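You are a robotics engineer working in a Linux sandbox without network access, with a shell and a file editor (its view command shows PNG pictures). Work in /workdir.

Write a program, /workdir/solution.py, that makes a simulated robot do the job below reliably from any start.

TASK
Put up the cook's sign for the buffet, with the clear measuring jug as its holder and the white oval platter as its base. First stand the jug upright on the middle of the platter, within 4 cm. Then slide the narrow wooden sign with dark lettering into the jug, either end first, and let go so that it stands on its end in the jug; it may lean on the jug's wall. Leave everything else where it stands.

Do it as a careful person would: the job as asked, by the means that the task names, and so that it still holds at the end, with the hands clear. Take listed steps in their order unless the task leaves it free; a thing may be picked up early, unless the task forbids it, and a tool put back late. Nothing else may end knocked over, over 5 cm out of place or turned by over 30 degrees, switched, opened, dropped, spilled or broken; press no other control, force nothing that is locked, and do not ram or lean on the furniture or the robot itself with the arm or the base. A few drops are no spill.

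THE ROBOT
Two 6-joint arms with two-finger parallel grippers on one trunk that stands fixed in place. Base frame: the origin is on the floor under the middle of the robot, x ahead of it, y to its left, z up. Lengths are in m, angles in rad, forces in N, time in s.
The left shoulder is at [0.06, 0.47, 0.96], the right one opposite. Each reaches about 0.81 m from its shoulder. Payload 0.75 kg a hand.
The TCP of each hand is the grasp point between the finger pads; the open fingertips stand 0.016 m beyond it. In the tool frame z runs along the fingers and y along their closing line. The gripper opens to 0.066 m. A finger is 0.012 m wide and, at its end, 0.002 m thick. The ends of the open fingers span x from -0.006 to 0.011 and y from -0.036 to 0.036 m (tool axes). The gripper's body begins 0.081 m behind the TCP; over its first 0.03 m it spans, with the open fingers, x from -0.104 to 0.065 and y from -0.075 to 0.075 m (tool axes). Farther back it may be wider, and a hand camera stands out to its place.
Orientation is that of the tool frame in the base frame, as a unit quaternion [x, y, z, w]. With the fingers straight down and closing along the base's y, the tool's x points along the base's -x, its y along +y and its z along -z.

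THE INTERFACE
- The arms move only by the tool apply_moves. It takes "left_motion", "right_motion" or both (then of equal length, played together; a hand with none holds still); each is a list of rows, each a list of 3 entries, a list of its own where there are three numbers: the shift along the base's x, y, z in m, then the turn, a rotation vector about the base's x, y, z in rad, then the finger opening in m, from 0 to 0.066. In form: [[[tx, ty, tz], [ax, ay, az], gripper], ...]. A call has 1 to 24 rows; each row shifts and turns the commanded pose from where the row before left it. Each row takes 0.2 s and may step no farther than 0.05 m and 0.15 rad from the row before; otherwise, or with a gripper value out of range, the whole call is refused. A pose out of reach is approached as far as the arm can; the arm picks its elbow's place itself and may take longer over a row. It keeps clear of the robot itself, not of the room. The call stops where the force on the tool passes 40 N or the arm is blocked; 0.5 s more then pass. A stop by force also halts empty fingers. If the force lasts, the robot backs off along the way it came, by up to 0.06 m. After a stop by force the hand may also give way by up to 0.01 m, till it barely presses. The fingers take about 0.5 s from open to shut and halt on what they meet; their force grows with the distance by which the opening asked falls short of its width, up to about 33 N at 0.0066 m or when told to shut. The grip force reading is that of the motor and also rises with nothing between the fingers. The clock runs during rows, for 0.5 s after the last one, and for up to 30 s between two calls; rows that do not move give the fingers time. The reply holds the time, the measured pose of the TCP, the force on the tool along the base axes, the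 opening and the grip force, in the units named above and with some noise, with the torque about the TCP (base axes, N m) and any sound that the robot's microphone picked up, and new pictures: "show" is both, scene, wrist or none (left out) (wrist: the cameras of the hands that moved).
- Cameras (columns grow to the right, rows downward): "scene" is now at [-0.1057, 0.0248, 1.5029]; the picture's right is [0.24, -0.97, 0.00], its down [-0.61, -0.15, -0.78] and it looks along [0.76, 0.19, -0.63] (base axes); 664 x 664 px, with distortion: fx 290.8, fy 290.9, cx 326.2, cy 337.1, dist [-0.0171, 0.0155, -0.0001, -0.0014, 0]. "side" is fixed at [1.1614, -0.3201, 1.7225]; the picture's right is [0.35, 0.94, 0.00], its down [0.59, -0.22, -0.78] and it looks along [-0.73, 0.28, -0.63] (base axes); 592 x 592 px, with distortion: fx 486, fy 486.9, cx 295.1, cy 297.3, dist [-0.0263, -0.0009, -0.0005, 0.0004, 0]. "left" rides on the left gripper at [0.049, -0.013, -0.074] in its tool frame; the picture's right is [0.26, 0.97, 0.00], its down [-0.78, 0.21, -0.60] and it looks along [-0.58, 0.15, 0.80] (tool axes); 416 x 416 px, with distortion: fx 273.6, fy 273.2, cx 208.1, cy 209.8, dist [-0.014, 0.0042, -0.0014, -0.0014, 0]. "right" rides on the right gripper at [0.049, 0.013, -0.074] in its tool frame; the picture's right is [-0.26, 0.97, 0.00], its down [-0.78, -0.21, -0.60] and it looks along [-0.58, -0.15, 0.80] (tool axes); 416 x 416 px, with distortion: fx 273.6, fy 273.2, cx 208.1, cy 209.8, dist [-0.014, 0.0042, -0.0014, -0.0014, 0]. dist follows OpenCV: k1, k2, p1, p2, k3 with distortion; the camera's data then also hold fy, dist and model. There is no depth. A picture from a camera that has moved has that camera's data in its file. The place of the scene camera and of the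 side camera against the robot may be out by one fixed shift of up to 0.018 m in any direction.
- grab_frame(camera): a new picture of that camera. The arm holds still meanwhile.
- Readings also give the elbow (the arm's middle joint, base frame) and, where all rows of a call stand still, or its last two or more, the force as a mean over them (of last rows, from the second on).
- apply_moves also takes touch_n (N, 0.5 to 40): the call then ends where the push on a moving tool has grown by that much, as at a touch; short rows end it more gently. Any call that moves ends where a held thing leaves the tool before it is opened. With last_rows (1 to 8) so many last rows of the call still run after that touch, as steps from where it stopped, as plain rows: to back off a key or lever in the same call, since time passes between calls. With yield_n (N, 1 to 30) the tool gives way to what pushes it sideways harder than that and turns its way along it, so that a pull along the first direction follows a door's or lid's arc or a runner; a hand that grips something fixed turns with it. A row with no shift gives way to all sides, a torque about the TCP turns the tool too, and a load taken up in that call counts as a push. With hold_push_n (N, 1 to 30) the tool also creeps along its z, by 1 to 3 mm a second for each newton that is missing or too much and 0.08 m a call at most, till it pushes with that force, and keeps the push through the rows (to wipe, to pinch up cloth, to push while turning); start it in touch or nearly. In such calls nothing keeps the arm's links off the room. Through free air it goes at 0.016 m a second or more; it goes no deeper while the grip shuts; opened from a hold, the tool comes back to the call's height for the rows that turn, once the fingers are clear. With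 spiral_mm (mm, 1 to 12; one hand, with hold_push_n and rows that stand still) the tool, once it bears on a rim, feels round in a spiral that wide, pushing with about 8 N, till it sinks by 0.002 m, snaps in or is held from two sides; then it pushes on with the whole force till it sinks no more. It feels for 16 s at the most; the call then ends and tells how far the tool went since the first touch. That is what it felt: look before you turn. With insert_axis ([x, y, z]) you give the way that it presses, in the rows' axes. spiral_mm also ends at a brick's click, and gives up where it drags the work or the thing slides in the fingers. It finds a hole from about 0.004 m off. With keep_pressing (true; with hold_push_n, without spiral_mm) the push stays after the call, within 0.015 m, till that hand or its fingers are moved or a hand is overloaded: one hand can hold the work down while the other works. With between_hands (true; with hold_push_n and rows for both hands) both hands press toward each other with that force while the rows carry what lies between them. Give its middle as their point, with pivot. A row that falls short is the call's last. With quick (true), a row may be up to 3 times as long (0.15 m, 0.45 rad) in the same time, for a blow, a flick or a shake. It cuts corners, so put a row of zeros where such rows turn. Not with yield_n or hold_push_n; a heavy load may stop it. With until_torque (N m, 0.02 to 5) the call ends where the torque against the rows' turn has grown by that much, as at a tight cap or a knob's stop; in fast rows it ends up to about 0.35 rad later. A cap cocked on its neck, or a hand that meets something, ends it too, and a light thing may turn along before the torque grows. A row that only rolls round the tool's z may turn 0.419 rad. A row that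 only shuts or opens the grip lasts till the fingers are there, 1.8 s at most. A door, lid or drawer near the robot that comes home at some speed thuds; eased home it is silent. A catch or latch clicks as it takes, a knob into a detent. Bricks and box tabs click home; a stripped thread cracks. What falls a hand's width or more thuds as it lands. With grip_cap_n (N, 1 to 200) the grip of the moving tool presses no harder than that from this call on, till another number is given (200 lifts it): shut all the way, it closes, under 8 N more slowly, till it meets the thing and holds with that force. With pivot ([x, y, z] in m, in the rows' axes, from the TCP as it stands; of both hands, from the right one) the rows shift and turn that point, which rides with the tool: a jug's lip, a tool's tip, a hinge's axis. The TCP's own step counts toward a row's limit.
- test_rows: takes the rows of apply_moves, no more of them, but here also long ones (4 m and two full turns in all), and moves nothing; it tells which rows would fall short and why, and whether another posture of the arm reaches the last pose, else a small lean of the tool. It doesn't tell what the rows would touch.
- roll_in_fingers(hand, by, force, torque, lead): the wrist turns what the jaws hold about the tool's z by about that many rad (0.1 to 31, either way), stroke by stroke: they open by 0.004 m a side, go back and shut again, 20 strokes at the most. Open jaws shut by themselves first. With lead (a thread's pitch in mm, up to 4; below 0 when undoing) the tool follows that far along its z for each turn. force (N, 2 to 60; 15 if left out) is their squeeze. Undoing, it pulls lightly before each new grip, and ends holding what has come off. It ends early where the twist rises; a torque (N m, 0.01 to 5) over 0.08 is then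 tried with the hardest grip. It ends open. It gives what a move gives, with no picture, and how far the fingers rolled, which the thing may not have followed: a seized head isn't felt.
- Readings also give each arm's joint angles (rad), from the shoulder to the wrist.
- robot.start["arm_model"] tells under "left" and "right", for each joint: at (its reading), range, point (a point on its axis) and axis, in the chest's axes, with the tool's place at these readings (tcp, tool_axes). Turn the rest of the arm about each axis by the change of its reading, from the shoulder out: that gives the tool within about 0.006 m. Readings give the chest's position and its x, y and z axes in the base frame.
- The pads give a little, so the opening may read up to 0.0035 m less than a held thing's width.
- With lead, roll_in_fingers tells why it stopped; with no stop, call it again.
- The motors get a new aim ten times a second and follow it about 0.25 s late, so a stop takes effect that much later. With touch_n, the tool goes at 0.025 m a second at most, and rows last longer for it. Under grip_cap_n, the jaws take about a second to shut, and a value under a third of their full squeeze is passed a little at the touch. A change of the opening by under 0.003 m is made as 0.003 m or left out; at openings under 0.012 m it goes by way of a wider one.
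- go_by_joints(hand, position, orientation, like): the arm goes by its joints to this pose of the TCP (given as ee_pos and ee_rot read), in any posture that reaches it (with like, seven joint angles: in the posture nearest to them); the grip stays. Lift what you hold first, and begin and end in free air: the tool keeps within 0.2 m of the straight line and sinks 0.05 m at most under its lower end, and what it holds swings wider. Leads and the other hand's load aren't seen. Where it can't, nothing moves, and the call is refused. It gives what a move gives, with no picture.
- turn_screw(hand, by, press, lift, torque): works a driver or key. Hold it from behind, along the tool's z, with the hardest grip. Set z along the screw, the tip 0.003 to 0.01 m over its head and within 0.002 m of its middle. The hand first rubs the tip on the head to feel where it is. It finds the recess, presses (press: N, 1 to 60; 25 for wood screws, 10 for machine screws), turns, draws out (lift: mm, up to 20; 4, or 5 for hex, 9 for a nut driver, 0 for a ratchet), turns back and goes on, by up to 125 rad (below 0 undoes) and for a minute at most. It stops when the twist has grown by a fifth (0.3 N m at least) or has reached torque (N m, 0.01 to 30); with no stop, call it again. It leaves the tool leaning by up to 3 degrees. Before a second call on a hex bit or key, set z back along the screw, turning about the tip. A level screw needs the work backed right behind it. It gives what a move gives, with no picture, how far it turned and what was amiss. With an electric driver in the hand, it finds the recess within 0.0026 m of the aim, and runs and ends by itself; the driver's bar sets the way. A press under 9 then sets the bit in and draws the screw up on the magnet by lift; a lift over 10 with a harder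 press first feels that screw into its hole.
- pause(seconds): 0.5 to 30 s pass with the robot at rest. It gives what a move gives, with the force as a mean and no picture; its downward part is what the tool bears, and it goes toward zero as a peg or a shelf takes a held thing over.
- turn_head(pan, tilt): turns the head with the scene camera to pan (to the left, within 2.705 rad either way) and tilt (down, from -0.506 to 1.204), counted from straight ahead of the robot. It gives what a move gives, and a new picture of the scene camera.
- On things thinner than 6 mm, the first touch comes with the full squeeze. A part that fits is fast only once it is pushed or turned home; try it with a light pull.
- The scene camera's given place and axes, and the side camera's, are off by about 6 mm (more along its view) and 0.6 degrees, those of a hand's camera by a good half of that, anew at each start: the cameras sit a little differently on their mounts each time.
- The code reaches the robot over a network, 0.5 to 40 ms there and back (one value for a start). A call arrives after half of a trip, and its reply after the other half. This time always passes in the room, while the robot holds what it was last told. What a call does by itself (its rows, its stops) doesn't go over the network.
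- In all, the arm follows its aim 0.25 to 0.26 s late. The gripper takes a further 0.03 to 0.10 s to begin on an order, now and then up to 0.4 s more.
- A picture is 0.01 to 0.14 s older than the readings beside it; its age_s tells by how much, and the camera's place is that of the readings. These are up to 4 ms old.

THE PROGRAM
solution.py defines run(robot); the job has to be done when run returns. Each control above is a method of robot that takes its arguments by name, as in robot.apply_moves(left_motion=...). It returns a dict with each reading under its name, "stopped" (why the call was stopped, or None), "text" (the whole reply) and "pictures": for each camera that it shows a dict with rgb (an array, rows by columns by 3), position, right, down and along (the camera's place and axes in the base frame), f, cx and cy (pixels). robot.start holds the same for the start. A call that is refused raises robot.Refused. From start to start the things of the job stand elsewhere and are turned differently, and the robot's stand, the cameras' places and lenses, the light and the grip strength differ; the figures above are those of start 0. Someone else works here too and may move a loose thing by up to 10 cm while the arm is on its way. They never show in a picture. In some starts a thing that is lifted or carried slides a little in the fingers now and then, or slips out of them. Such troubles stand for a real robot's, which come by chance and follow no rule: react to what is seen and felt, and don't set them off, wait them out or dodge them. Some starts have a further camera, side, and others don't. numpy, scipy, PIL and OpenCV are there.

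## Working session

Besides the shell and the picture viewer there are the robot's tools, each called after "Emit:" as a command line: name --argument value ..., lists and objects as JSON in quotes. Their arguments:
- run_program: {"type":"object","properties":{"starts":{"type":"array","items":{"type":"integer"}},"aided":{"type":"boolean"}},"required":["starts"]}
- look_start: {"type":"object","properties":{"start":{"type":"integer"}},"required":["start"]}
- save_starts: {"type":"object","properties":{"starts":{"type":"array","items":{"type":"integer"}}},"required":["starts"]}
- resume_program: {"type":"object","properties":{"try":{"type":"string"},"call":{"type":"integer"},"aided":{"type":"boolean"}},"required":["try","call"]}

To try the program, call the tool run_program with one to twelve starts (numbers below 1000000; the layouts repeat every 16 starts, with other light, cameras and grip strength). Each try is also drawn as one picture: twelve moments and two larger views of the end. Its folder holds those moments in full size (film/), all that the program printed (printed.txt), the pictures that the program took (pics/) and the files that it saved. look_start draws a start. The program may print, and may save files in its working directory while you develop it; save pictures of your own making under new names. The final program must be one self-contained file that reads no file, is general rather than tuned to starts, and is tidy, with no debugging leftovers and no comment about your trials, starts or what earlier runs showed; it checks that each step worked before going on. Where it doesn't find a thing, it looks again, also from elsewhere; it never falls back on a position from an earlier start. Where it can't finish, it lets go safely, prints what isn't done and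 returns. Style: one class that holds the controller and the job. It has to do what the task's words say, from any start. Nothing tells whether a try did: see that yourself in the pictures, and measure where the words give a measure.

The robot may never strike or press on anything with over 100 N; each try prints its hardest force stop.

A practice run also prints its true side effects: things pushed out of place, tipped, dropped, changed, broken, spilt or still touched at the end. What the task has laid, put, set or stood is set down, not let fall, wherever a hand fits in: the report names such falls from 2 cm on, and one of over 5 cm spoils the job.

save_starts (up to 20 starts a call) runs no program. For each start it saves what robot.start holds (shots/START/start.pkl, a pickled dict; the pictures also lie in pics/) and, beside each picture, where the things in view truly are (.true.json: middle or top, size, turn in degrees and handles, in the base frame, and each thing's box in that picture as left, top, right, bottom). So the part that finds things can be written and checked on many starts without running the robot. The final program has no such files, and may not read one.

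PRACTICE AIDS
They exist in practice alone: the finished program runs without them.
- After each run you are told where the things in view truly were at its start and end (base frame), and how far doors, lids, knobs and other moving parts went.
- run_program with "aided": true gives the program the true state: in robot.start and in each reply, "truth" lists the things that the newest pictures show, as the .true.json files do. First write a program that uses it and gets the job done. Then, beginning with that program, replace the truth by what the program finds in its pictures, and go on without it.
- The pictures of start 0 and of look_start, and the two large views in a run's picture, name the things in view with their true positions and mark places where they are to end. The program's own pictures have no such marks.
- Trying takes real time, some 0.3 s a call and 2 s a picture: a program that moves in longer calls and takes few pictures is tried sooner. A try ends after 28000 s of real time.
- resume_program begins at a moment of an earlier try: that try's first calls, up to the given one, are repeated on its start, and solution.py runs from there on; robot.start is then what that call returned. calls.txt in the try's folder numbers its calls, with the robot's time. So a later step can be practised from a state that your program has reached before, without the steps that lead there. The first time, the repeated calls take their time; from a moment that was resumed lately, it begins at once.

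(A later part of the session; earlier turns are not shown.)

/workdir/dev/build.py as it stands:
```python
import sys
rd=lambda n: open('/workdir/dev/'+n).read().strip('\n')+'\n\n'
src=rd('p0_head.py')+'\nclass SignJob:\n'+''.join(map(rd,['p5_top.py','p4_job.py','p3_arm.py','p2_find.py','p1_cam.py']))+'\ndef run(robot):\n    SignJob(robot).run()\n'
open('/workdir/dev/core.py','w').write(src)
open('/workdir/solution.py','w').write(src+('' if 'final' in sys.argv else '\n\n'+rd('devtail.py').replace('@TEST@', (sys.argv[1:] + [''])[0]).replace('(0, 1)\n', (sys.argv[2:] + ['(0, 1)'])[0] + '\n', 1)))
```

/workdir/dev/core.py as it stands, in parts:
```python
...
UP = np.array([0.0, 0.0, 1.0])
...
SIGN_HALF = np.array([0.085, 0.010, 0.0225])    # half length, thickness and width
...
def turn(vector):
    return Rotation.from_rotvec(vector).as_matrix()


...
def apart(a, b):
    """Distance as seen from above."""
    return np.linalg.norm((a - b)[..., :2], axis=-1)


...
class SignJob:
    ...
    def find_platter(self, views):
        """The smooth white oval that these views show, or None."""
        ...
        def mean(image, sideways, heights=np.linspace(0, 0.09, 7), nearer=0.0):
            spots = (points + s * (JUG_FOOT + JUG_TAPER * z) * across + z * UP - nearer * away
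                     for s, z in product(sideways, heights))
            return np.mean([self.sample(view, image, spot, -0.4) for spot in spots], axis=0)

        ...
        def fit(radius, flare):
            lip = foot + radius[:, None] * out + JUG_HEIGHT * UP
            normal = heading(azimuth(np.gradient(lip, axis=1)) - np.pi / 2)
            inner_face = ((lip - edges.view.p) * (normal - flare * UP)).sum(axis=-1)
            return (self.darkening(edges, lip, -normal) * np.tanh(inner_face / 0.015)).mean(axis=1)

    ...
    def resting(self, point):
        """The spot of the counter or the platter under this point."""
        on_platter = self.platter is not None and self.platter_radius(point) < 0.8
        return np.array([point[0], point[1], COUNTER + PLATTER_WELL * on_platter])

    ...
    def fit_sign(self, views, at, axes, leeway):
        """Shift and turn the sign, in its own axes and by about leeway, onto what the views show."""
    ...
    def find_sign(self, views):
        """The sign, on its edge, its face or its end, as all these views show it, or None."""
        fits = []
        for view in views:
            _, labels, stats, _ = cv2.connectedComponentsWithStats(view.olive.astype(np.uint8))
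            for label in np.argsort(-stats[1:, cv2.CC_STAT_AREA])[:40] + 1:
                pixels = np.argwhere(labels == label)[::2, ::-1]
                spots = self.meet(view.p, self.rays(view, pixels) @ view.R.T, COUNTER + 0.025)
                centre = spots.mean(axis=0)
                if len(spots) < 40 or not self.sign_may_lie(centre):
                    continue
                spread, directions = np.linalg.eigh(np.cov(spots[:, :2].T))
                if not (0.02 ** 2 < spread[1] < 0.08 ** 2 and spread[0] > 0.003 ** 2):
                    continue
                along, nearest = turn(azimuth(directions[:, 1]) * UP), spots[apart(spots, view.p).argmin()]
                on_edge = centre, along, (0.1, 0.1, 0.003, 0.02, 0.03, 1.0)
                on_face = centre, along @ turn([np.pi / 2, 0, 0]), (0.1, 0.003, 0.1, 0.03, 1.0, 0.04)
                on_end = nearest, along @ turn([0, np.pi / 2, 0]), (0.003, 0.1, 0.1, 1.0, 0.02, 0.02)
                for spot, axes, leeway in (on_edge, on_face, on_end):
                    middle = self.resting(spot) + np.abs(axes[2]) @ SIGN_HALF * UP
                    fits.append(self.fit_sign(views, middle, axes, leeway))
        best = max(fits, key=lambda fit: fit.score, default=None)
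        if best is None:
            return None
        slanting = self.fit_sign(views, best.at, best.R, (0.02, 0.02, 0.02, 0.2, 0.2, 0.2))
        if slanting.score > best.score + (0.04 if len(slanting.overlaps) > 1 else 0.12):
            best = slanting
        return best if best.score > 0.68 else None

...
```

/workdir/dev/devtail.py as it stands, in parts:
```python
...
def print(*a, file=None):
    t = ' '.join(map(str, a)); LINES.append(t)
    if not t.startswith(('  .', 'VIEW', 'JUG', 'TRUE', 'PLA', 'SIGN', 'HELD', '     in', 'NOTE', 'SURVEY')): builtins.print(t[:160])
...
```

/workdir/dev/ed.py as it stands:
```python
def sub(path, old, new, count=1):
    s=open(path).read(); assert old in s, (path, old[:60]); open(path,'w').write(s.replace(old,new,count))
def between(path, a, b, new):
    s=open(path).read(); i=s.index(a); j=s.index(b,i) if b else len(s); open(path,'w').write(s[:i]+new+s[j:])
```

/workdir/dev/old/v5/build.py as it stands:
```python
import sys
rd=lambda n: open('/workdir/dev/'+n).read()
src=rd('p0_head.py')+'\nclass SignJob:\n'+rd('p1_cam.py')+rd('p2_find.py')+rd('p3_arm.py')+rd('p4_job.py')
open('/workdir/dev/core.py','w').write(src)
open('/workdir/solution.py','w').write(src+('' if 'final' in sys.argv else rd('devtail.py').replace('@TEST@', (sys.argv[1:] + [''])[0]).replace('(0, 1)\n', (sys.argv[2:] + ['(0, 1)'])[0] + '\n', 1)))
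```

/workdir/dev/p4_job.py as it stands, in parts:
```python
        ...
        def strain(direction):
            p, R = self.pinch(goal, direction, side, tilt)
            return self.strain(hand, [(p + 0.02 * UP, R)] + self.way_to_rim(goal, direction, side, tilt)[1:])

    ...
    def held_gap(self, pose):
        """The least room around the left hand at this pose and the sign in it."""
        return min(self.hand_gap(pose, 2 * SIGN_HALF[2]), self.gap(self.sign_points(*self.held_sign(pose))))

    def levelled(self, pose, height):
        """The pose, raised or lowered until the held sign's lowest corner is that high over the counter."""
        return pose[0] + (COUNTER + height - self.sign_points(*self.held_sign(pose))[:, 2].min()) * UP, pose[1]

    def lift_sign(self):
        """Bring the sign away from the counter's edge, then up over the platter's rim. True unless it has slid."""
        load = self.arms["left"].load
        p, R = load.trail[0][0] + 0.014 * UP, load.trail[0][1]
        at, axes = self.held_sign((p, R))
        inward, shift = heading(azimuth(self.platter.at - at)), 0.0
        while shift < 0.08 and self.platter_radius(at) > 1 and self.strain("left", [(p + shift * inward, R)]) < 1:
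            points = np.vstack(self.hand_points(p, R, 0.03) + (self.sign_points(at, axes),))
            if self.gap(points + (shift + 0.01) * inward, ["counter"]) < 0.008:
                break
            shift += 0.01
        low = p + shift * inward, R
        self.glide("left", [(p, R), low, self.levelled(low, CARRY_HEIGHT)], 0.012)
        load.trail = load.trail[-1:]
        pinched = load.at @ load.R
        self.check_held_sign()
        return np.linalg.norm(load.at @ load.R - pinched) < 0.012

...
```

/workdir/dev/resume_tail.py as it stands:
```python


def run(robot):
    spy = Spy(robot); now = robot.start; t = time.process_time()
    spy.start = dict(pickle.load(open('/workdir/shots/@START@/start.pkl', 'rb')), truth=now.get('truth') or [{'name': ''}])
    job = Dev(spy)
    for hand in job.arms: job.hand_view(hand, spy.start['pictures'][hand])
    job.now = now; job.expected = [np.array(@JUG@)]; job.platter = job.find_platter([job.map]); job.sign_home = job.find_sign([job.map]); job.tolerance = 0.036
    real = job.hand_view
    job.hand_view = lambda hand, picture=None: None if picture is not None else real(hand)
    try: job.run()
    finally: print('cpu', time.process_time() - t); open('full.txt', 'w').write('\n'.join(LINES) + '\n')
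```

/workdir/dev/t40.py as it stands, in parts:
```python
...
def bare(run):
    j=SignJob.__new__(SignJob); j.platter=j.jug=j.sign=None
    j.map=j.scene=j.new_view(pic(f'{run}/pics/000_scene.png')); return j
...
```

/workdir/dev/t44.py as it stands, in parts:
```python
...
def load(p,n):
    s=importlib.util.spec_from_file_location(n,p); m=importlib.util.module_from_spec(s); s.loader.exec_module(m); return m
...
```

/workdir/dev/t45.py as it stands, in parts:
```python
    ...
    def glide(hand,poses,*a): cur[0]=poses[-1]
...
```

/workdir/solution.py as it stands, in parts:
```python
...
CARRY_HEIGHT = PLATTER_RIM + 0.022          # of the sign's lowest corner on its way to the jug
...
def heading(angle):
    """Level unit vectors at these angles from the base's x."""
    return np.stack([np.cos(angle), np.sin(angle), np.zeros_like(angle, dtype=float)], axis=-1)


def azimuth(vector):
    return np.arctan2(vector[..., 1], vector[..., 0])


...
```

```bash
cd /workdir; for r in 166 173 175; do echo == $r; grep -v "^  \. \|^VIEW\|^PLATTER\|^     in" runs/042_start$r/full.txt | sed -n '/INJECT at/,$p' | grep -B6 -A4 "no longer" | grep -v "^SIGN\|^PLAN\|^LAY" | cut -c1-190 | head -22; done; echo == 169;  grep -v "^  \. \|^VIEW\|^PLATTER\|^     in\|^JUG\|^SURVEY\|^NOTE\|standing\|^TRUE" runs/042_start169/full.txt | sed -n '/INJECT at/,$p' | sed 's/ d=\[[^]]*\]//' | cut -c1-150 | head -48
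```

```text
== 166
HELD [] at=[0.481 0.348 1.17 ] d=[ 0.096  0.006 -0.995] up=[-0.995  0.095  0.006] ov=[0.88 0.97] err=[-0.9 -2.8  0.2] yaw=-177.0 tilt=90
HELD [] at=[0.59  0.315 1.168] d=[-0.015  0.    -1.   ] up=[-1.    -0.015 -0.002] ov=[0.86 0.95] err=[-1.1 -4.1 -0.8] yaw=4.0 tilt=90
NOTE stayed?
JUG view 146 at=[0.595 0.318 0.916] score=0.30 handle=0.56@108 err=[-3.5  4. ] yawerr=6 tilt=0
JUG view 174 at=[0.598 0.309 0.916] score=0.35 handle=0.91@108 err=[-0.5 -5. ] yawerr=6 tilt=0
Trouble: the jug is no longer where it was
TRUE before set_down 179 0.0441 0.0655  jug [0.595, 0.329, 0.989] yaw=102.0 tilt=0 z=0.916 sign [0.377, 0.346, 0.933] yaw=63.0 tilt=90 z=0.918
TRUE before fingers 180 0.0441 0.0655  jug [0.595, 0.329, 0.989] yaw=102.0 tilt=0 z=0.916 sign [0.377, 0.344, 0.924] yaw=62.0 tilt=90 z=0.91
== 173
HELD [] at=[0.402 0.277 1.17 ] d=[ 0.005  0.002 -1.   ] up=[-1.    -0.005 -0.001] ov=[0.91 0.89] err=[ 3.  -1.2 -2.3] yaw=140.0 tilt=91
HELD [] at=[0.506 0.217 1.168] d=[-0.016  0.012 -1.   ] up=[-1.     0.004  0.019] ov=[0.82 0.89] err=[ 2.  -1.1 -1.9] yaw=86.0 tilt=90
NOTE stayed?
JUG view 92 at=[0.511 0.216 0.916] score=0.49 handle=0.85@117 err=[ 26.1 -48.9] yawerr=-9 tilt=0
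JUG view 120 at=[0.489 0.266 0.916] score=0.49 handle=0.79@129 err=[4.6 1.1] yawerr=3 tilt=0
Trouble: the jug is no longer where it was
TRUE before set_down 124 0.0192 0.066  jug [0.51, 0.24, 0.989] yaw=129.0 tilt=0 z=0.916 sign [0.303, 0.137, 0.948] yaw=-121.0 tilt=2 z=0.923
TRUE before fingers 125 0.0192 0.066  jug [0.51, 0.24, 0.989] yaw=129.0 tilt=0 z=0.916 sign [0.303, 0.137, 0.934] yaw=-120.0 tilt=1 z=0.91
--
HELD [] at=[0.413 0.282 1.168] d=[-0.009 -0.006 -1.   ] up=[-1.     0.007  0.008] ov=[0.94 0.88] err=[ 4.3  0.3 -1.6] yaw=-153.0 tilt=90
HELD [] at=[0.52  0.231 1.169] d=[-0.013 -0.004 -1.   ] up=[-1.     0.005  0.013] ov=[0.79 0.89] err=[ 4.7 -0.3 -1.9] yaw=-168.0 tilt=90
NOTE stayed?
JUG view 132 at=[0.525 0.227 0.916] score=0.29 handle=0.48@132 err=[ 7.5 -3.4] yawerr=1 tilt=0
JUG view 161 at=[0.523 0.235 0.916] score=0.30 handle=0.58@129 err=[5.  4.6] yawerr=-2 tilt=0
Trouble: the jug is no longer where it was
TRUE before set_down 166 0.0192 0.066  jug [0.508, 0.242, 0.989] yaw=131.0 tilt=0 z=0.916 sign [0.303, 0.145, 0.949] yaw=-104.0 tilt=1 z=0.926
TRUE before fingers 167 0.0192 0.066  jug [0.508, 0.242, 0.989] yaw=131.0 tilt=0 z=0.916 sign [0.304, 0.145, 0.939] yaw=-104.0 tilt=1 z=0.916
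== 175
HELD [] at=[0.46  0.326 1.166] d=[ 0.029 -0.028 -0.999] up=[-0.999  0.003 -0.04 ] ov=[0.93 0.92] err=[ 3.7 -5.2 -3.9] yaw=122.0 tilt=91
HELD [] at=[0.569 0.289 1.171] d=[-0.027  0.009 -1.   ] up=[-1.     0.01   0.026] ov=[0.87 0.94] err=[ 1.3 -5.  -3.3] yaw=-7.0 tilt=89
NOTE stayed?
JUG view 98 at=[0.57  0.286 0.916] score=0.37 handle=0.85@141 err=[  6.9 -28. ] yawerr=17 tilt=0
JUG view 127 at=[0.567 0.308 0.916] score=0.36 handle=0.54@126 err=[ 3.4 -6. ] yawerr=2 tilt=0
Trouble: the jug is no longer where it was
TRUE before set_down 131 0.0192 0.0657  jug [0.562, 0.317, 0.989] yaw=127.0 tilt=0 z=0.916 sign [0.308, 0.176, 0.947] yaw=-104.0 tilt=1 z=0.923
TRUE before fingers 132 0.0192 0.0657  jug [0.562, 0.317, 0.989] yaw=127.0 tilt=0 z=0.916 sign [0.308, 0.176, 0.933] yaw=-104.0 tilt=0 z=0.91
== 169
INJECT at row 44 [0.433 0.412 1.12 ]
Trouble: the sign slipped out of the left hand
SIGN [100] None None
SIGN [100] None None
SIGN [108] None None
SIGN [110] at=[0.492 0.405 0.996] up=[-1.     0.021  0.002] ov=[0.68] err=[ 14.7  -1.  -10. ] yaw=6.0 tilt=86
SIGN [100, 112] None None
SIGN [112] at=[0.476 0.399 1.005] up=[-0.954 -0.271  0.125] ov=[0.94] err=[-0.9 -7.2 -0.7] yaw=6.0 tilt=86
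PLAN grip cost=1.50 end=-1 tilt=25 station=0.069 open=0.059 first=0
SIGN [112, 118] at=[0.475 0.4   1.004] up=[-0.954 -0.209  0.217] ov=[0.86 0.89] err=[-2.  -5.5 -2.4] yaw=6.0 tilt=86
SIGN [112, 118, 120] at=[0.477 0.399 1.   ] up=[-0.949 -0.243  0.201] ov=[0.87 0.89 0.87] err=[ 0.4 -7.2 -6.2] yaw=6.0 tilt=86
Trouble: the fingers did not get the sign
SIGN [128] None None
SIGN [128] None None
SIGN [134] None None
SIGN [136] at=[0.496 0.38  1.002] up=[-1.     0.024  0.006] ov=[0.68] err=[ 4.  -7.   0.4] yaw=5.0 tilt=88
SIGN [128, 138] None None
SIGN [138] None None
Trouble: the sign is not where it was seen
SIGN [143] None None
SIGN [150] at=[0.496 0.38  1.002] up=[-1.     0.02   0.009] ov=[0.68] err=[ 3.9 -7.3  0.3] yaw=5.0 tilt=88
SIGN [143, 152] None None
SIGN [152] at=[0.492 0.381 0.999] up=[-0.973 -0.183  0.14 ] ov=[0.87] err=[-0.5 -6.5 -3.3] yaw=5.0 tilt=88
PLAN grip None
PLAN grip cost=0.51 end=1 tilt=0 station=0.000 open=0.059 first=0
SIGN [152, 156] at=[0.493 0.38  0.99 ] up=[-0.968 -0.247  0.048] ov=[0.95 0.95] err=[  1.3  -7.3 -12.2] yaw=5.0 tilt=88
Trouble: the left arm fell short
SIGN [165] None None
SIGN [165] None None
SIGN [171] None None
SIGN [173] at=[0.495 0.38  1.002] up=[-1.     0.021  0.011] ov=[0.69] err=[ 3.3 -7.1  0.4] yaw=5.0 tilt=88
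SIGN [165, 175] None None
SIGN [175] at=[0.491 0.38  0.998] up=[-0.972 -0.199  0.127] ov=[0.9] err=[-0.6 -7.  -3.8] yaw=5.0 tilt=88
PLAN grip None
PLAN grip cost=0.30 end=1 tilt=0 station=0.000 open=0.059 first=0
SIGN [175, 179] at=[0.491 0.381 0.999] up=[-0.973 -0.187  0.139] ov=[0.87 0.92] err=[-0.8 -6.  -2.8] yaw=5.0 tilt=88
SIGN [175, 179, 182] None None
SIGN [179, 182] None None
SIGN [182] None None
Trouble: the sign is not where it was seen
SIGN [188] None None
SIGN [195] at=[0.495 0.379 1.002] up=[-1.     0.023  0.011] ov=[0.69] err=[ 3.1 -8.   0.5] yaw=5.0 tilt=88
SIGN [188, 197] None None
SIGN [197] None None
Trouble: the sign is not where it was seen
SIGN [202] None None
SIGN [209] at=[0.495 0.381 1.002] up=[-1.    0.02  0.01] ov=[0.68] err=[ 3.3 -6.4  0.4] yaw=5.0 tilt=88
SIGN [202, 211] None None
```

```bash
cd /workdir; for r in 166 173 175; do echo == $r; grep "^TRUE\|^PLAN grip\|^PLAN swing\|^Trouble\|^INJECT" runs/042_start$r/full.txt | sed -n '/INJECT at/,/no longer/p' | sed 's/ 0.06[0-9]*  jug/ jug/' | cut -c1-170 | grep -v "before fingers" | tail -9; done
```

```text
== 166
PLAN grip cost=0.36 end=-1 tilt=35 station=0.069 open=0.045 first=0
TRUE fingers 0.000->0.0191 139 0.0191 jug [0.589, 0.334, 0.989] yaw=105.0 tilt=0 z=0.916 sign [0.501, 0.353, 1.014] yaw=-10.0 tilt=75 z=0.925
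Trouble: the sign slipped out of the left hand
TRUE fingers 0.045->0.0452 141 0.0452 jug [0.592, 0.335, 0.989] yaw=103.0 tilt=0 z=0.916 sign [0.539, 0.421, 0.938] yaw=77.0 tilt=86 z=0.916
TRUE fingers 0.066->0.0659 145 0.0659 jug [0.592, 0.335, 0.989] yaw=103.0 tilt=0 z=0.916 sign [0.539, 0.421, 0.938] yaw=77.0 tilt=86 z=0.916
PLAN grip cost=4.03 end=1 tilt=25 station=0.069 open=0.059 first=2
TRUE fingers 0.000->0.0445 162 0.0445 jug [0.589, 0.339, 0.999] yaw=101.0 tilt=7 z=0.915 sign [0.54, 0.42, 0.936] yaw=78.0 tilt=90 z=0.924
PLAN swing aside=0.40 lean=0.0
Trouble: the jug is no longer where it was
== 173
INJECT at row 36 [0.388 0.283 1.11 ]
Trouble: the sign slipped out of the left hand
TRUE fingers 0.045->0.0445 87 0.0445 jug [0.5, 0.229, 0.989] yaw=113.0 tilt=0 z=0.916 sign [0.395, 0.257, 0.957] yaw=-163.0 tilt=13 z=0.916
TRUE fingers 0.066->0.0656 91 0.0656 jug [0.5, 0.229, 0.989] yaw=113.0 tilt=0 z=0.916 sign [0.395, 0.257, 0.957] yaw=-163.0 tilt=13 z=0.916
PLAN grip cost=0.35 end=1 tilt=35 station=0.069 open=0.066 first=0
TRUE fingers 0.000->0.0192 108 0.0192 jug [0.5, 0.229, 0.989] yaw=113.0 tilt=0 z=0.916 sign [0.395, 0.257, 0.957] yaw=-163.0 tilt=13 z=0.916
PLAN swing aside=-0.35 lean=0.0
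Trouble: the jug is no longer where it was
== 175
INJECT at row 41 [0.421 0.287 1.108]
Trouble: the sign slipped out of the left hand
TRUE fingers 0.045->0.0454 93 0.0454 jug [0.558, 0.302, 0.989] yaw=141.0 tilt=0 z=0.916 sign [0.453, 0.292, 0.956] yaw=-139.0 tilt=14 z=0.916
TRUE fingers 0.066->0.0659 97 0.0659 jug [0.558, 0.302, 0.989] yaw=141.0 tilt=0 z=0.916 sign [0.453, 0.292, 0.956] yaw=-139.0 tilt=14 z=0.916
PLAN grip cost=0.35 end=1 tilt=35 station=0.069 open=0.066 first=0
TRUE fingers 0.000->0.0192 115 0.0192 jug [0.558, 0.302, 0.989] yaw=141.0 tilt=0 z=0.916 sign [0.454, 0.292, 0.958] yaw=-138.0 tilt=12 z=0.919
PLAN swing aside=-0.35 lean=0.0
Trouble: the jug is no longer where it was
```

```bash
cd /workdir; grep -v "^VIEW\|^PLATTER\|^JUG\|^SURVEY\|^SIGN" runs/042_start173/full.txt | sed -n '/TRUE fingers 0.000->0.0192 108/,/TRUE before set_down 124/p' | cut -c1-175; cat > dev/t47.py <<'E'
import sys,pickle,cv2,numpy as np
run,a,b=sys.argv[1],int(sys.argv[2]),int(sys.argv[3])
log=[e for e in pickle.load(open(f'/workdir/runs/{run}/log.pkl','rb')) if e[0] not in('view','find_jug','note')]
ims=[]
for n in range(a,b+1):
    name,kw,r=log[n]
    t={o['name'][-4:]:(o['centre'],o['yaw'],o['tilt']) for o in r.get('truth') or [] if o['name'] in('measuring jug','wooden sign')}
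    print(n,name,len(kw.get('left_motion',[])),t)
    for c,p in (r.get('pictures') or {}).items():
        im=np.asarray(p['rgb'])[...,::-1]; ims.append(cv2.resize(im[130:400,60:330] if c=='scene' else im,(300,300)))
ims+= [0*ims[0]]*(-len(ims)%4)
cv2.imwrite('/workdir/dev/m.png',np.vstack([np.hstack(ims[i:i+4]) for i in range(0,len(ims),4)]))
E
python3 dev/t47.py 042_start173 106 124
```

```text
TRUE fingers 0.000->0.0192 108 0.0192 0.066  jug [0.5, 0.229, 0.989] yaw=113.0 tilt=0 z=0.916 sign [0.395, 0.257, 0.957] yaw=-163.0 tilt=13 z=0.916
  . 109 apply left t=171.2 p=[0.3356,0.2335,1.0191] F=[0.5,0.2,-9.9] o=0.0192 q=[0.94,-0.04,0.0,1.82,-0.44,1.31,1.28]  
  . miss [-1.1 -2.  -2.5] 0.5
HELD [] at=[0.4   0.257 0.999] d=[ 0.942  0.272 -0.197] up=[-0.197  0.072  0.978] ov=[0.93] err=[ 6.7  2.8 -2.6] yaw=-163.0 tilt=13
     in hand [-54.1  -0.   39. ] -> [-56.8   1.2  40.4] angle [55.  57.6] nominal err=[ 4.2  0.8 -2.4]
  . 112 apply left t=177.0 p=[0.3669,0.2476,1.1077] F=[10.8,-6.3,5.8] o=0.0192 q=[0.45,-0.33,0.0,1.92,0.42,0.95,2.03]  
  . 113 apply left t=179.0 p=[0.3937,0.276,1.1102] F=[11.5,-4.8,4.8] o=0.0192 q=[0.3,-0.4,0.0,2.09,0.75,0.7,2.15]  
  . miss [-1.3  1.1  2.4] 0.3
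  . 114 apply left t=180.9 p=[0.3973,0.2771,1.2316] F=[-9.4,3.9,-11.7] o=0.0192 q=[0.3,-0.36,0.0,1.65,0.51,1.02,2.5]  
  . miss [-0.7 -0.  -2.5] 0.7
PLAN swing aside=-0.35 lean=0.0
HELD [] at=[0.402 0.277 1.17 ] d=[ 0.005  0.002 -1.   ] up=[-1.    -0.005 -0.001] ov=[0.91 0.89] err=[ 3.  -1.2 -2.3] yaw=140.0 tilt=91
     in hand [-56.8   1.2  40.4] -> [-55.7   1.   39.7] angle [57.6 56.9] nominal err=[ 2.9 -1.3 -3.6]
  . 117 apply left t=183.5 p=[0.5022,0.2152,1.231] F=[-14.0,6.6,-15.0] o=0.0192 q=[0.38,0.04,0.0,1.23,0.44,1.0,2.6]  
  . miss [-0.4 -0.5 -2.5] 0.5
HELD [] at=[0.506 0.217 1.168] d=[-0.016  0.012 -1.   ] up=[-1.     0.004  0.019] ov=[0.82 0.89] err=[ 2.  -1.1 -1.9] yaw=86.0 tilt=90
     in hand [-55.7   1.   39.7] -> [-56.3   1.5  39.5] angle [56.9 57.6] nominal err=[ 2.7 -1.1 -1.5]
NOTE stayed?
Trouble: the jug is no longer where it was
  . 121 apply left t=189.7 p=[0.3646,0.2449,1.1047] F=[-9.7,5.4,-9.8] o=0.0192 q=[0.47,-0.31,0.0,1.9,0.39,0.98,2.0]  
  . 122 apply left t=195.0 p=[0.3359,0.2354,1.0294] F=[0.5,0.3,-9.6] o=0.0192 q=[0.93,-0.05,0.0,1.8,-0.43,1.35,1.27]  
  . miss [-0.8 -0.2 -2.3] 0.5
LAY BACK
  . 123 apply left t=199.1 p=[0.2727,0.0774,0.9863] F=[-5.2,21.2,-5.3] o=0.0192 q=[1.28,0.56,0.0,1.12,-0.49,1.84,2.28]  
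  . miss [-0.4 -0.8 -2.7] 0.3
  . 124 apply left t=200.2 p=[0.2719,0.0767,0.9527] F=[0.5,-4.6,4.4] o=0.0192 q=[1.28,0.58,0.0,1.19,-0.47,1.75,2.32]  
  . miss [-1.6 -1.3 -4.1] 0.3
PLAN swing False
TRUE before set_down 124 0.0192 0.066  jug [0.51, 0.24, 0.989] yaw=129.0 tilt=0 z=0.916 sign [0.303, 0.137, 0.948] yaw=-121.0 tilt=2 z=0.923
106 grab_frame 0 {' jug': ([0.5, 0.229, 0.989], 113.0, 0), 'sign': ([0.395, 0.257, 0.957], -163.0, 13)}
107 apply_moves 5 {' jug': ([0.5, 0.229, 0.989], 113.0, 0), 'sign': ([0.395, 0.257, 0.957], -163.0, 13)}
108 apply_moves 4 {' jug': ([0.5, 0.229, 0.989], 113.0, 0), 'sign': ([0.395, 0.257, 0.957], -163.0, 13)}
109 apply_moves 6 {' jug': ([0.5, 0.229, 0.989], 113.0, 0), 'sign': ([0.393, 0.254, 1.001], -163.0, 13)}
110 grab_frame 0 {' jug': ([0.5, 0.229, 0.989], 113.0, 0), 'sign': ([0.393, 0.254, 1.001], -163.0, 13)}
111 grab_frame 0 {' jug': ([0.5, 0.229, 0.989], 113.0, 0), 'sign': ([0.393, 0.254, 1.002], -163.0, 13)}
112 apply_moves 24 {' jug': ([0.476, 0.277, 0.989], 126.0, 0), 'sign': ([0.379, 0.269, 1.051], -118.0, 75)}
113 apply_moves 7 {' jug': ([0.476, 0.277, 0.989], 126.0, 0), 'sign': ([0.398, 0.278, 1.05], 136.0, 91)}
114 apply_moves 7 {' jug': ([0.476, 0.277, 0.989], 126.0, 0), 'sign': ([0.398, 0.278, 1.171], 136.0, 91)}
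115 grab_frame 0 {' jug': ([0.476, 0.277, 0.989], 126.0, 0), 'sign': ([0.398, 0.278, 1.171], 137.0, 91)}
116 grab_frame 0 {' jug': ([0.476, 0.277, 0.989], 126.0, 0), 'sign': ([0.399, 0.278, 1.172], 140.0, 91)}
117 apply_moves 8 {' jug': ([0.476, 0.277, 0.989], 126.0, 0), 'sign': ([0.503, 0.218, 1.17], 79.0, 90)}
118 grab_frame 0 {' jug': ([0.476, 0.277, 0.989], 126.0, 0), 'sign': ([0.504, 0.218, 1.17], 80.0, 90)}
119 grab_frame 0 {' jug': ([0.476, 0.277, 0.989], 126.0, 0), 'sign': ([0.504, 0.218, 1.17], 86.0, 90)}
120 grab_frame 0 {' jug': ([0.476, 0.277, 0.989], 126.0, 0), 'sign': ([0.504, 0.218, 1.17], 89.0, 90)}
121 apply_moves 24 {' jug': ([0.476, 0.277, 0.989], 126.0, 0), 'sign': ([0.379, 0.269, 1.049], -119.0, 72)}
122 apply_moves 23 {' jug': ([0.51, 0.24, 0.989], 129.0, 0), 'sign': ([0.394, 0.256, 1.011], -163.0, 13)}
123 apply_moves 14 {' jug': ([0.51, 0.24, 0.989], 129.0, 0), 'sign': ([0.304, 0.137, 0.982], -121.0, 1)}
124 apply_moves 2 {' jug': ([0.51, 0.24, 0.989], 129.0, 0), 'sign': ([0.303, 0.137, 0.948], -121.0, 2)}
```

View /workdir/dev/m.png

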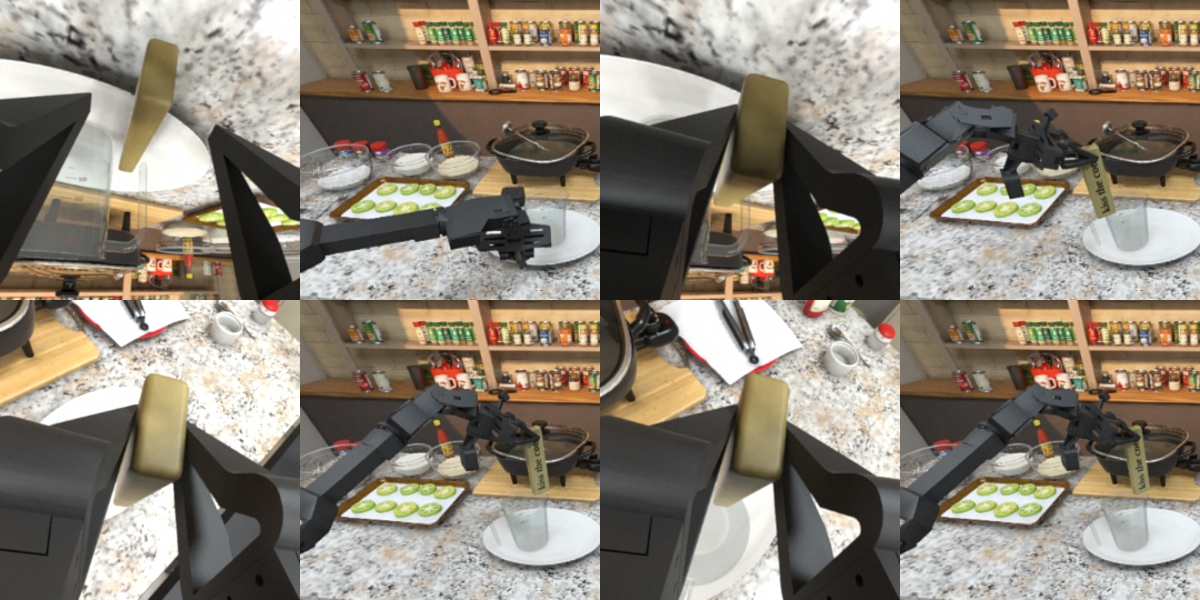

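```bash
cd /workdir/dev; cat > e53.py <<'E'
from ed import *
sub('p4_job.py','''        """Bring the sign away from the counter's edge, then up over the platter's rim. True unless it has slid."""''','''        """Bring the sign in from the counter's edge, up, and clear of the jug. True unless it has slid."""''')
sub('p4_job.py','''        low = p + shift * inward, R
        self.glide("left", [(p, R), low, self.levelled(low, CARRY_HEIGHT)], 0.012)
''','''        low = p + shift * inward, R
        high = self.levelled(low, CARRY_HEIGHT)
        away = high[0] + 0.05 * heading(azimuth(p - self.jug.at)), R
        crowded = self.held_gap(high) < 0.015 and self.strain("left", [away]) < np.inf
        self.glide("left", [(p, R), low, high] + [away] * crowded, 0.012)
''')
E
python3 e53.py; python3 build.py none; sed 's/@START@/173/; s/@JUG@/[0.506, 0.215, 0.916]/' resume_tail.py >> ../solution.py; sed -n 90,93p ../runs/042_start173/calls.txt; sed -n 96,99p ../runs/042_start175/calls.txt; sed -n 97,101p ../runs/042_start169/calls.txt; python3 t45.py stand | tail -1; python3 t45.py crowd | tail -1
```

```text
90 133.1 s go_by_joints
91 134.7 s apply_moves
92 134.7 s grab_frame
93 137.5 s go_by_joints
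96 137.9 s go_by_joints
97 139.4 s apply_moves
98 139.4 s grab_frame
99 142.3 s go_by_joints
97 135.5 s go_by_joints
98 137.0 s go_by_joints
99 138.6 s apply_moves
100 138.6 s grab_frame
101 140.9 s go_by_jointsTraceback (most recent call last):
  File "/workdir/dev/t45.py", line 28, in <module>
    n+=1; k=go(job,sg,True)
            ~~^^^^^^^^^^^^^
  File "/workdir/dev/t45.py", line 14, in go
    job.lift_sign()
    ~~~~~~~~~~~~~^^
  File "<string>", line 1210, in lift_sign
TypeError: can't multiply sequence by non-int of type 'numpy.bool'
Traceback (most recent call last):
  File "/workdir/dev/t45.py", line 33, in <module>
    n+=1; k=go(job,sg,True)
            ~~^^^^^^^^^^^^^
  File "/workdir/dev/t45.py", line 14, in go
    job.lift_sign()
    ~~~~~~~~~~~~~^^
  File "<string>", line 1210, in lift_sign
TypeError: can't multiply sequence by non-int of type 'numpy.bool'
```

Emit:
save_starts --starts '[169,173,175]'

```text
shots/169: start.pkl, pics/000_scene.true.json, pics/000_right.true.json, pics/000_left.true.json, pics/000_side.true.json
shots/173: start.pkl, pics/000_scene.true.json, pics/000_right.true.json, pics/000_left.true.json, pics/000_side.true.json
shots/175: start.pkl, pics/000_scene.true.json, pics/000_right.true.json, pics/000_left.true.json, pics/000_side.true.json
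```

Emit:
resume_program --try "042_start173" --call 91 --aided true

```text
start 173: the program ran to its end; ended at 214 s after 45 calls; force stops 0; side effects: none; picture: runs/044_start173/film.png
truly, at the start (base frame, m): measuring jug middle [0.366, -0.126, 0.982], turned 100.0 degrees; serving platter middle [0.498, 0.233, 0.924], turned -88.0 degrees; wooden sign middle [0.306, 0.143, 0.932], turned -103.0 degrees; dial middle [0.57, -0.51, 0.958], turned to 0.0 degrees (shut 0.0, open 355.0); kitchen timer middle [0.57, -0.51, 0.927], turned -105.0 degrees; sauce bowl middle [0.59, -0.3, 0.933], turned -90.0 degrees; sauce spoon middle [0.61, -0.4, 0.919], turned 3.0 degrees; green tomato slice middle [0.6, 0.659, 0.92], turned 98.0 degrees; pan unit drawer middle [0.506, 0.37, 0.786], slid to 0.0 (shut 0.0, open 0.495)
truly, at the end (base frame, m): measuring jug middle [0.5, 0.229, 0.989], turned 113.0 degrees; serving platter middle [0.498, 0.233, 0.924], turned -88.0 degrees; wooden sign middle [0.507, 0.219, 1.005], turned 125.0 degrees; dial middle [0.57, -0.51, 0.958], turned to 0.0 degrees (shut 0.0, open 355.0); kitchen timer middle [0.57, -0.51, 0.927], turned -105.0 degrees; sauce bowl middle [0.59, -0.3, 0.933], turned -90.0 degrees; sauce spoon middle [0.61, -0.4, 0.919], turned 3.0 degrees; green tomato slice middle [0.6, 0.659, 0.92], turned 98.0 degrees; pan unit drawer middle [0.506, 0.37, 0.786], slid to 0.0 (shut 0.0, open 0.495)
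truly, parts that move: dial turns from 0 (shut) to 355 (open) degrees: 0 at the start, 0 to 0 on the way, 0 at the end; pan unit drawer slides from 0 (shut) to 495 (open) mm: 0 at the start, 0 to 0 on the way, 0 at the end; top linen unit drawer slides from 0 (shut) to 495 (open) mm: 0 at the start, 0 to 0 on the way, 0 at the end; ketchup bottle flip lid turns from 0 (shut) to 150 (open) degrees: -0 at the start, -0 to -0 on the way, -0 at the end; tongs lock ring slides from 0 (shut) to 13 (open) mm: -0 at the start, -0 to -0 on the way, -0 at the end; second linen unit drawer slides from 0 (shut) to 495 (open) mm: 0 at the start, 0 to 0 on the way, 0 at the end; heat dial turns from 0 (shut) to 220 (open) degrees: 40 at the start, 40 to 40 on the way, 40 at the end
Done.
cpu 23.883833799999998
```

```bash
cd /workdir/dev; cat > e54.py <<'E'
from ed import *
sub('p4_job.py','''        high = self.levelled(low, CARRY_HEIGHT)
        away = high[0] + 0.05 * heading(azimuth(p - self.jug.at)), R
        crowded = self.held_gap(high) < 0.015 and self.strain("left", [away]) < np.inf
        self.glide("left", [(p, R), low, high] + [away] * crowded, 0.012)
''','''        way = [(p, R), low, self.levelled(low, CARRY_HEIGHT)]
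        away = way[-1][0] + 0.05 * heading(azimuth(p - self.jug.at)), R
        if self.held_gap(way[-1]) < 0.015 and self.strain("left", [away]) < np.inf:
            way.append(away)
        self.glide("left", way, 0.012)
''')
E
python3 e54.py; python3 build.py none; sed 's/@START@/169/; s/@JUG@/[0.55, 0.398, 0.916]/' resume_tail.py >> ../solution.py; (python3 t45.py stand | tail -1 & python3 t45.py crowd | tail -1; wait); cd ..; grep "^TRUE" runs/042_start169/full.txt | sed -n '/ 95 \| 99 /,$p' | grep -v "before f" | sed 's/ 0.06[0-9]*  jug/ jug/' | cut -c1-150 | head -14; python3 - <<'E'
import pickle,cv2,numpy as np
log=[e for e in pickle.load(open('/workdir/runs/042_start169/log.pkl','rb')) if e[0] not in('view','find_jug','note')]
ims=[]
for n in (100,103,112,118,120,128,152,156):
    for c,p in (log[n][2].get('pictures') or {}).items():
        im=np.asarray(p['rgb'])[...,::-1]; ims.append(cv2.resize(im[170:370,100:300] if c=='scene' else im,(300,300)))
ims+= [0*ims[0]]*(-len(ims)%4)
cv2.imwrite('/workdir/dev/m.png',np.vstack([np.hstack(ims[i:i+4]) for i in range(0,len(ims),4)]))
E
```

```text
{'end': 58, 'any': 6}
{'end': 158, 'any': 7, 'aside, any back': 11, 'aside, none back': 9, 'aside, end back': 7}
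TRUE fingers 0.045->0.0451 95 0.0451 jug [0.553, 0.404, 0.989] yaw=136.0 tilt=0 z=0.916 sign [0.477, 0.406, 1.006] yaw=6.0 tilt=86 z=0.921
TRUE fingers 0.066->0.0661 99 0.0661 jug [0.553, 0.404, 0.989] yaw=136.0 tilt=0 z=0.916 sign [0.477, 0.406, 1.006] yaw=6.0 tilt=86 z=0.921
TRUE fingers 0.000->0.0199 122 0.0199 jug [0.579, 0.408, 0.997] yaw=138.0 tilt=11 z=0.911 sign [0.49, 0.39, 1.003] yaw=6.0 tilt=106 z=0.916
TRUE fingers 0.045->0.0448 123 0.0448 jug [0.566, 0.399, 0.989] yaw=138.0 tilt=0 z=0.916 sign [0.492, 0.387, 1.002] yaw=5.0 tilt=88 z=0.916
TRUE fingers 0.066->0.0658 127 0.0658 jug [0.566, 0.399, 0.989] yaw=138.0 tilt=0 z=0.916 sign [0.492, 0.387, 1.002] yaw=5.0 tilt=88 z=0.916
TRUE fingers 0.066->0.0658 139 0.0658 jug [0.566, 0.399, 0.989] yaw=138.0 tilt=0 z=0.916 sign [0.492, 0.387, 1.002] yaw=5.0 tilt=88 z=0.916
TRUE fingers 0.059->0.0588 160 0.0588 jug [0.566, 0.399, 0.989] yaw=138.0 tilt=0 z=0.916 sign [0.492, 0.387, 1.002] yaw=5.0 tilt=88 z=0.916
TRUE fingers 0.066->0.0658 164 0.0658 jug [0.566, 0.399, 0.989] yaw=138.0 tilt=0 z=0.916 sign [0.492, 0.387, 1.002] yaw=5.0 tilt=88 z=0.916
TRUE fingers 0.059->0.0588 183 0.0588 jug [0.566, 0.399, 0.989] yaw=138.0 tilt=0 z=0.916 sign [0.492, 0.387, 1.002] yaw=5.0 tilt=88 z=0.916
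TRUE fingers 0.066->0.0658 187 0.0658 jug [0.566, 0.399, 0.989] yaw=138.0 tilt=0 z=0.916 sign [0.492, 0.387, 1.002] yaw=5.0 tilt=88 z=0.916
TRUE fingers 0.066->0.0658 198 0.0658 jug [0.566, 0.399, 0.989] yaw=138.0 tilt=0 z=0.916 sign [0.492, 0.387, 1.002] yaw=5.0 tilt=88 z=0.916
TRUE fingers 0.000->0.0193 220 0.0193 jug [0.572, 0.407, 0.991] yaw=131.0 tilt=2 z=0.914 sign [0.494, 0.384, 1.004] yaw=47.0 tilt=90 z=0.918
TRUE fingers 0.045->0.0451 221 0.0451 jug [0.569, 0.406, 0.989] yaw=131.0 tilt=0 z=0.916 sign [0.492, 0.384, 1.004] yaw=58.0 tilt=88 z=0.918
TRUE fingers 0.066->0.0661 225 0.0661 jug [0.569, 0.406, 0.989] yaw=131.0 tilt=0 z=0.916 sign [0.492, 0.384, 1.004] yaw=58.0 tilt=88 z=0.918
```

View /workdir/dev/m.png

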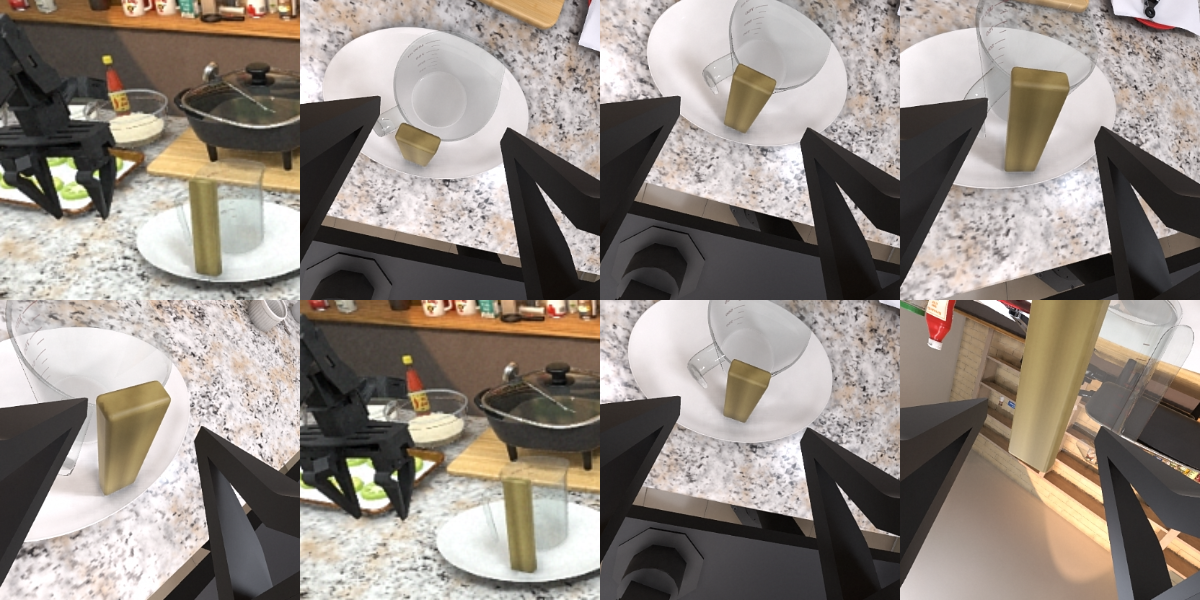

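```bash
cd /workdir/dev; cat > e55.py <<'E'
from ed import *
sub('p2_find.py','spread[1] < 0.08 ** 2','spread[1] < 0.1 ** 2')
between('p2_find.py','                on_edge = centre, along','        best = max(fits, key=lambda fit: fit.score, default=None)','''                rolled, raised = turn([np.pi / 2, 0, 0]), turn([0, np.pi / 2, 0])
                on_edge = centre, along, (0.1, 0.1, 0.003, 0.02, 0.03, 1.0)
                on_face = centre, along @ rolled, (0.1, 0.003, 0.1, 0.03, 1.0, 0.04)
                on_end = [(nearest, along @ R, (0.003, 0.1, 0.1, 1.0, 0.05, 0.05)) for R in (raised, raised @ rolled)]
                for spot, axes, leeway in [on_edge, on_face] + on_end:
                    middle = self.resting(spot) + np.abs(axes[2]) @ SIGN_HALF * UP
                    fits.append(self.fit_sign(views, middle, axes, leeway))
''')
E
python3 e55.py; python3 build.py none; awk 'length>120' core.py; sed 's/@START@/169/; s/@JUG@/[0.564, 0.394, 0.916]/' resume_tail.py >> ../solution.py
cat > t48.py <<'E'
# initial scene pictures: finder result and time
from t40 import *
import time
bad=0;T=[];S=[];E=[]
for s in range(int(sys.argv[1]),76,2):
    j=bare(f'/workdir/shots/{s}'); j.sign_home=None; j.platter=j.find_platter([j.scene]); t=time.process_time(); f=j.find_sign([j.scene]); T.append(time.process_time()-t)
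    g=[o for o in json.load(open(f'/workdir/shots/{s}/pics/000_scene.true.json'))['things'] if o['name']=='wooden sign'][0]
    if not f or abs(f.R[2,0])>0.3 or apart(f.at,np.array(g['centre']))>0.03: print(s,f and (f.at,f.R[2],f.score),g['centre'])
    else: S.append(f.score); E.append(apart(f.at,np.array(g['centre'])))
print(len(S),'score',min(S),'err',max(E),'time',np.mean(T),max(T))
E
python3 t48.py 0 & python3 t48.py 1; wait
```

```text
38 score 0.8684436856529685 err 0.023982528326469108 time 2.908249922052632 6.444077647
38 score 0.9293986110897624 err 0.023285435357110317 time 3.1010454396315783 6.595075748999996
```

Emit:
resume_program --try "042_start169" --call 99 --aided true

```text
start 169: the program ran to its end; ended at 272 s after 71 calls; force stops 0; side effects: none; picture: runs/045_start169/film.png
truly, at the start (base frame, m): measuring jug middle [0.423, -0.077, 0.982], turned 123.0 degrees; serving platter middle [0.546, 0.401, 0.924], turned 95.0 degrees; wooden sign middle [0.36, 0.297, 0.932], turned 101.0 degrees; dial middle [0.62, -0.36, 0.958], turned to 0.0 degrees (shut 0.0, open 355.0); kitchen timer middle [0.62, -0.36, 0.927], turned -105.0 degrees
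truly, at the end (base frame, m): measuring jug middle [0.554, 0.404, 0.989], turned 136.0 degrees; serving platter middle [0.546, 0.401, 0.924], turned 95.0 degrees; wooden sign middle [0.564, 0.395, 1.005], turned -93.0 degrees; dial middle [0.62, -0.36, 0.958], turned to 0.0 degrees (shut 0.0, open 355.0); kitchen timer middle [0.62, -0.36, 0.927], turned -105.0 degrees
truly, parts that move: dial turns from 0 (shut) to 355 (open) degrees: 0 at the start, 0 to 0 on the way, 0 at the end; ketchup bottle flip lid turns from 0 (shut) to 150 (open) degrees: -0 at the start, -0 to -0 on the way, -0 at the end; top linen unit drawer slides from 0 (shut) to 495 (open) mm: 0 at the start, 0 to 0 on the way, 0 at the end; second linen unit drawer slides from 0 (shut) to 495 (open) mm: 0 at the start, 0 to 0 on the way, 0 at the end; tongs lock ring slides from 0 (shut) to 13 (open) mm: -0 at the start, -0 to -0 on the way, -0 at the end; pan unit drawer slides from 0 (shut) to 495 (open) mm: 0 at the start, 0 to 0 on the way, 0 at the end; heat dial turns from 0 (shut) to 220 (open) degrees: 40 at the start, 40 to 40 on the way, 40 at the end
LAY BACK
Done.
cpu 47.200508797000005
```

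```bash
cd /workdir/dev; python3 build.py final; mkdir -p old/v10; cp p*.py old/v10/; cp ../solution.py old/v10/final.py; cd ..; wc -l solution.py; awk 'length>120' solution.py | wc -l; grep -n "print(\|open(\|pickle\|truth\|import " solution.py; grep -n "#" solution.py | grep -v -- "-----" | cut -c1-130; python3 - <<'E'
import ast,re
src=open('/workdir/solution.py').read(); t=ast.parse(src)
names=[n.name for n in ast.walk(t) if isinstance(n,ast.FunctionDef)]
print('unused:',[n for n in names if len(re.findall(r'\b'+n+r'\b',src))<2 and n!='__init__'])
E
md5sum solution.py
```

```text
1412 solution.py
0
7:from itertools import product
8:from types import SimpleNamespace as Thing
10:import cv2
11:import numpy as np
12:from scipy import ndimage
13:from scipy.optimize import least_squares
14:from scipy.spatial.transform import Rotation
141:        print("Not done: " + "; ".join(self.to_do) if self.to_do else "Done.")
168:            print("Trouble:", trouble)
17:COUNTER = 0.91                              # height of the counter top
18:AREA = (0.16, 0.90, -0.70, 0.80)            # x and y limits of the counter that is looked at
19:OPEN, AJAR = 0.066, 0.045                   # openings of the fingers
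21:LAG_RISING = np.array([0.003, -0.002, 0.002, 0.004, 0.003, 0.004])      # how far each joint trails its command
22:LAG_FALLING = np.array([-0.003, -0.074, -0.014, -0.004, -0.006, -0.004])    # the shoulder's is per metre of reach
24:PLATTER_AXES = np.array([0.18, 0.123])      # half length and half width
25:PLATTER_RIM, PLATTER_WELL = 0.028, 0.006    # heights over the counter
27:JUG_FOOT, JUG_RIM = 0.047, 0.059            # outer radii
29:JUG_SPOUT, JUG_HANDLE = 0.0715, 0.1015      # how far they stand out from the jug's axis
30:HANDLE_END = 0.033                          # height of the handle's free end over the foot
31:HANDLE_HALF = (0.0118, 0.0065)              # half width and thickness of its oval band
32:HANDLE_LINE = np.array([(r, 0.136) for r in (0.064, 0.069, 0.074, 0.079)]       # radii and heights along it
35:ALLOWED_OFFSET = 0.04                       # of the jug from the platter's middle
37:SIGN_HALF = np.array([0.085, 0.010, 0.0225])    # half length, thickness and width
38:SIGN_END = SIGN_HALF[0] - 0.016             # how far from its middle the sign is gripped
39:CARRY_HEIGHT = PLATTER_RIM + 0.022          # of the sign's lowest corner on its way to the jug
120:        self.tolerance = 0.027      # for the jug's place; it widens if placing it again does not help
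121:        self.allowed_sag = 0.012    # for the jug in the fingers; it widens if gripping it again does not help
122:        self.expected = []          # where to look for the jug first
123:        self.anchors = []           # hand pictures that tie the map to the robot
428:            top = max(corners[:, 2].max(), 2 * SIGN_HALF[2])        # from afar, edge and face look alike
527:        facing = (UP + 0.1 * heading(0.9 * np.pi)) @ sign.R     # from above; from the arm's side if it stands on end
unused: []
834b6a98f88bde66d12597db45507297  solution.py
```

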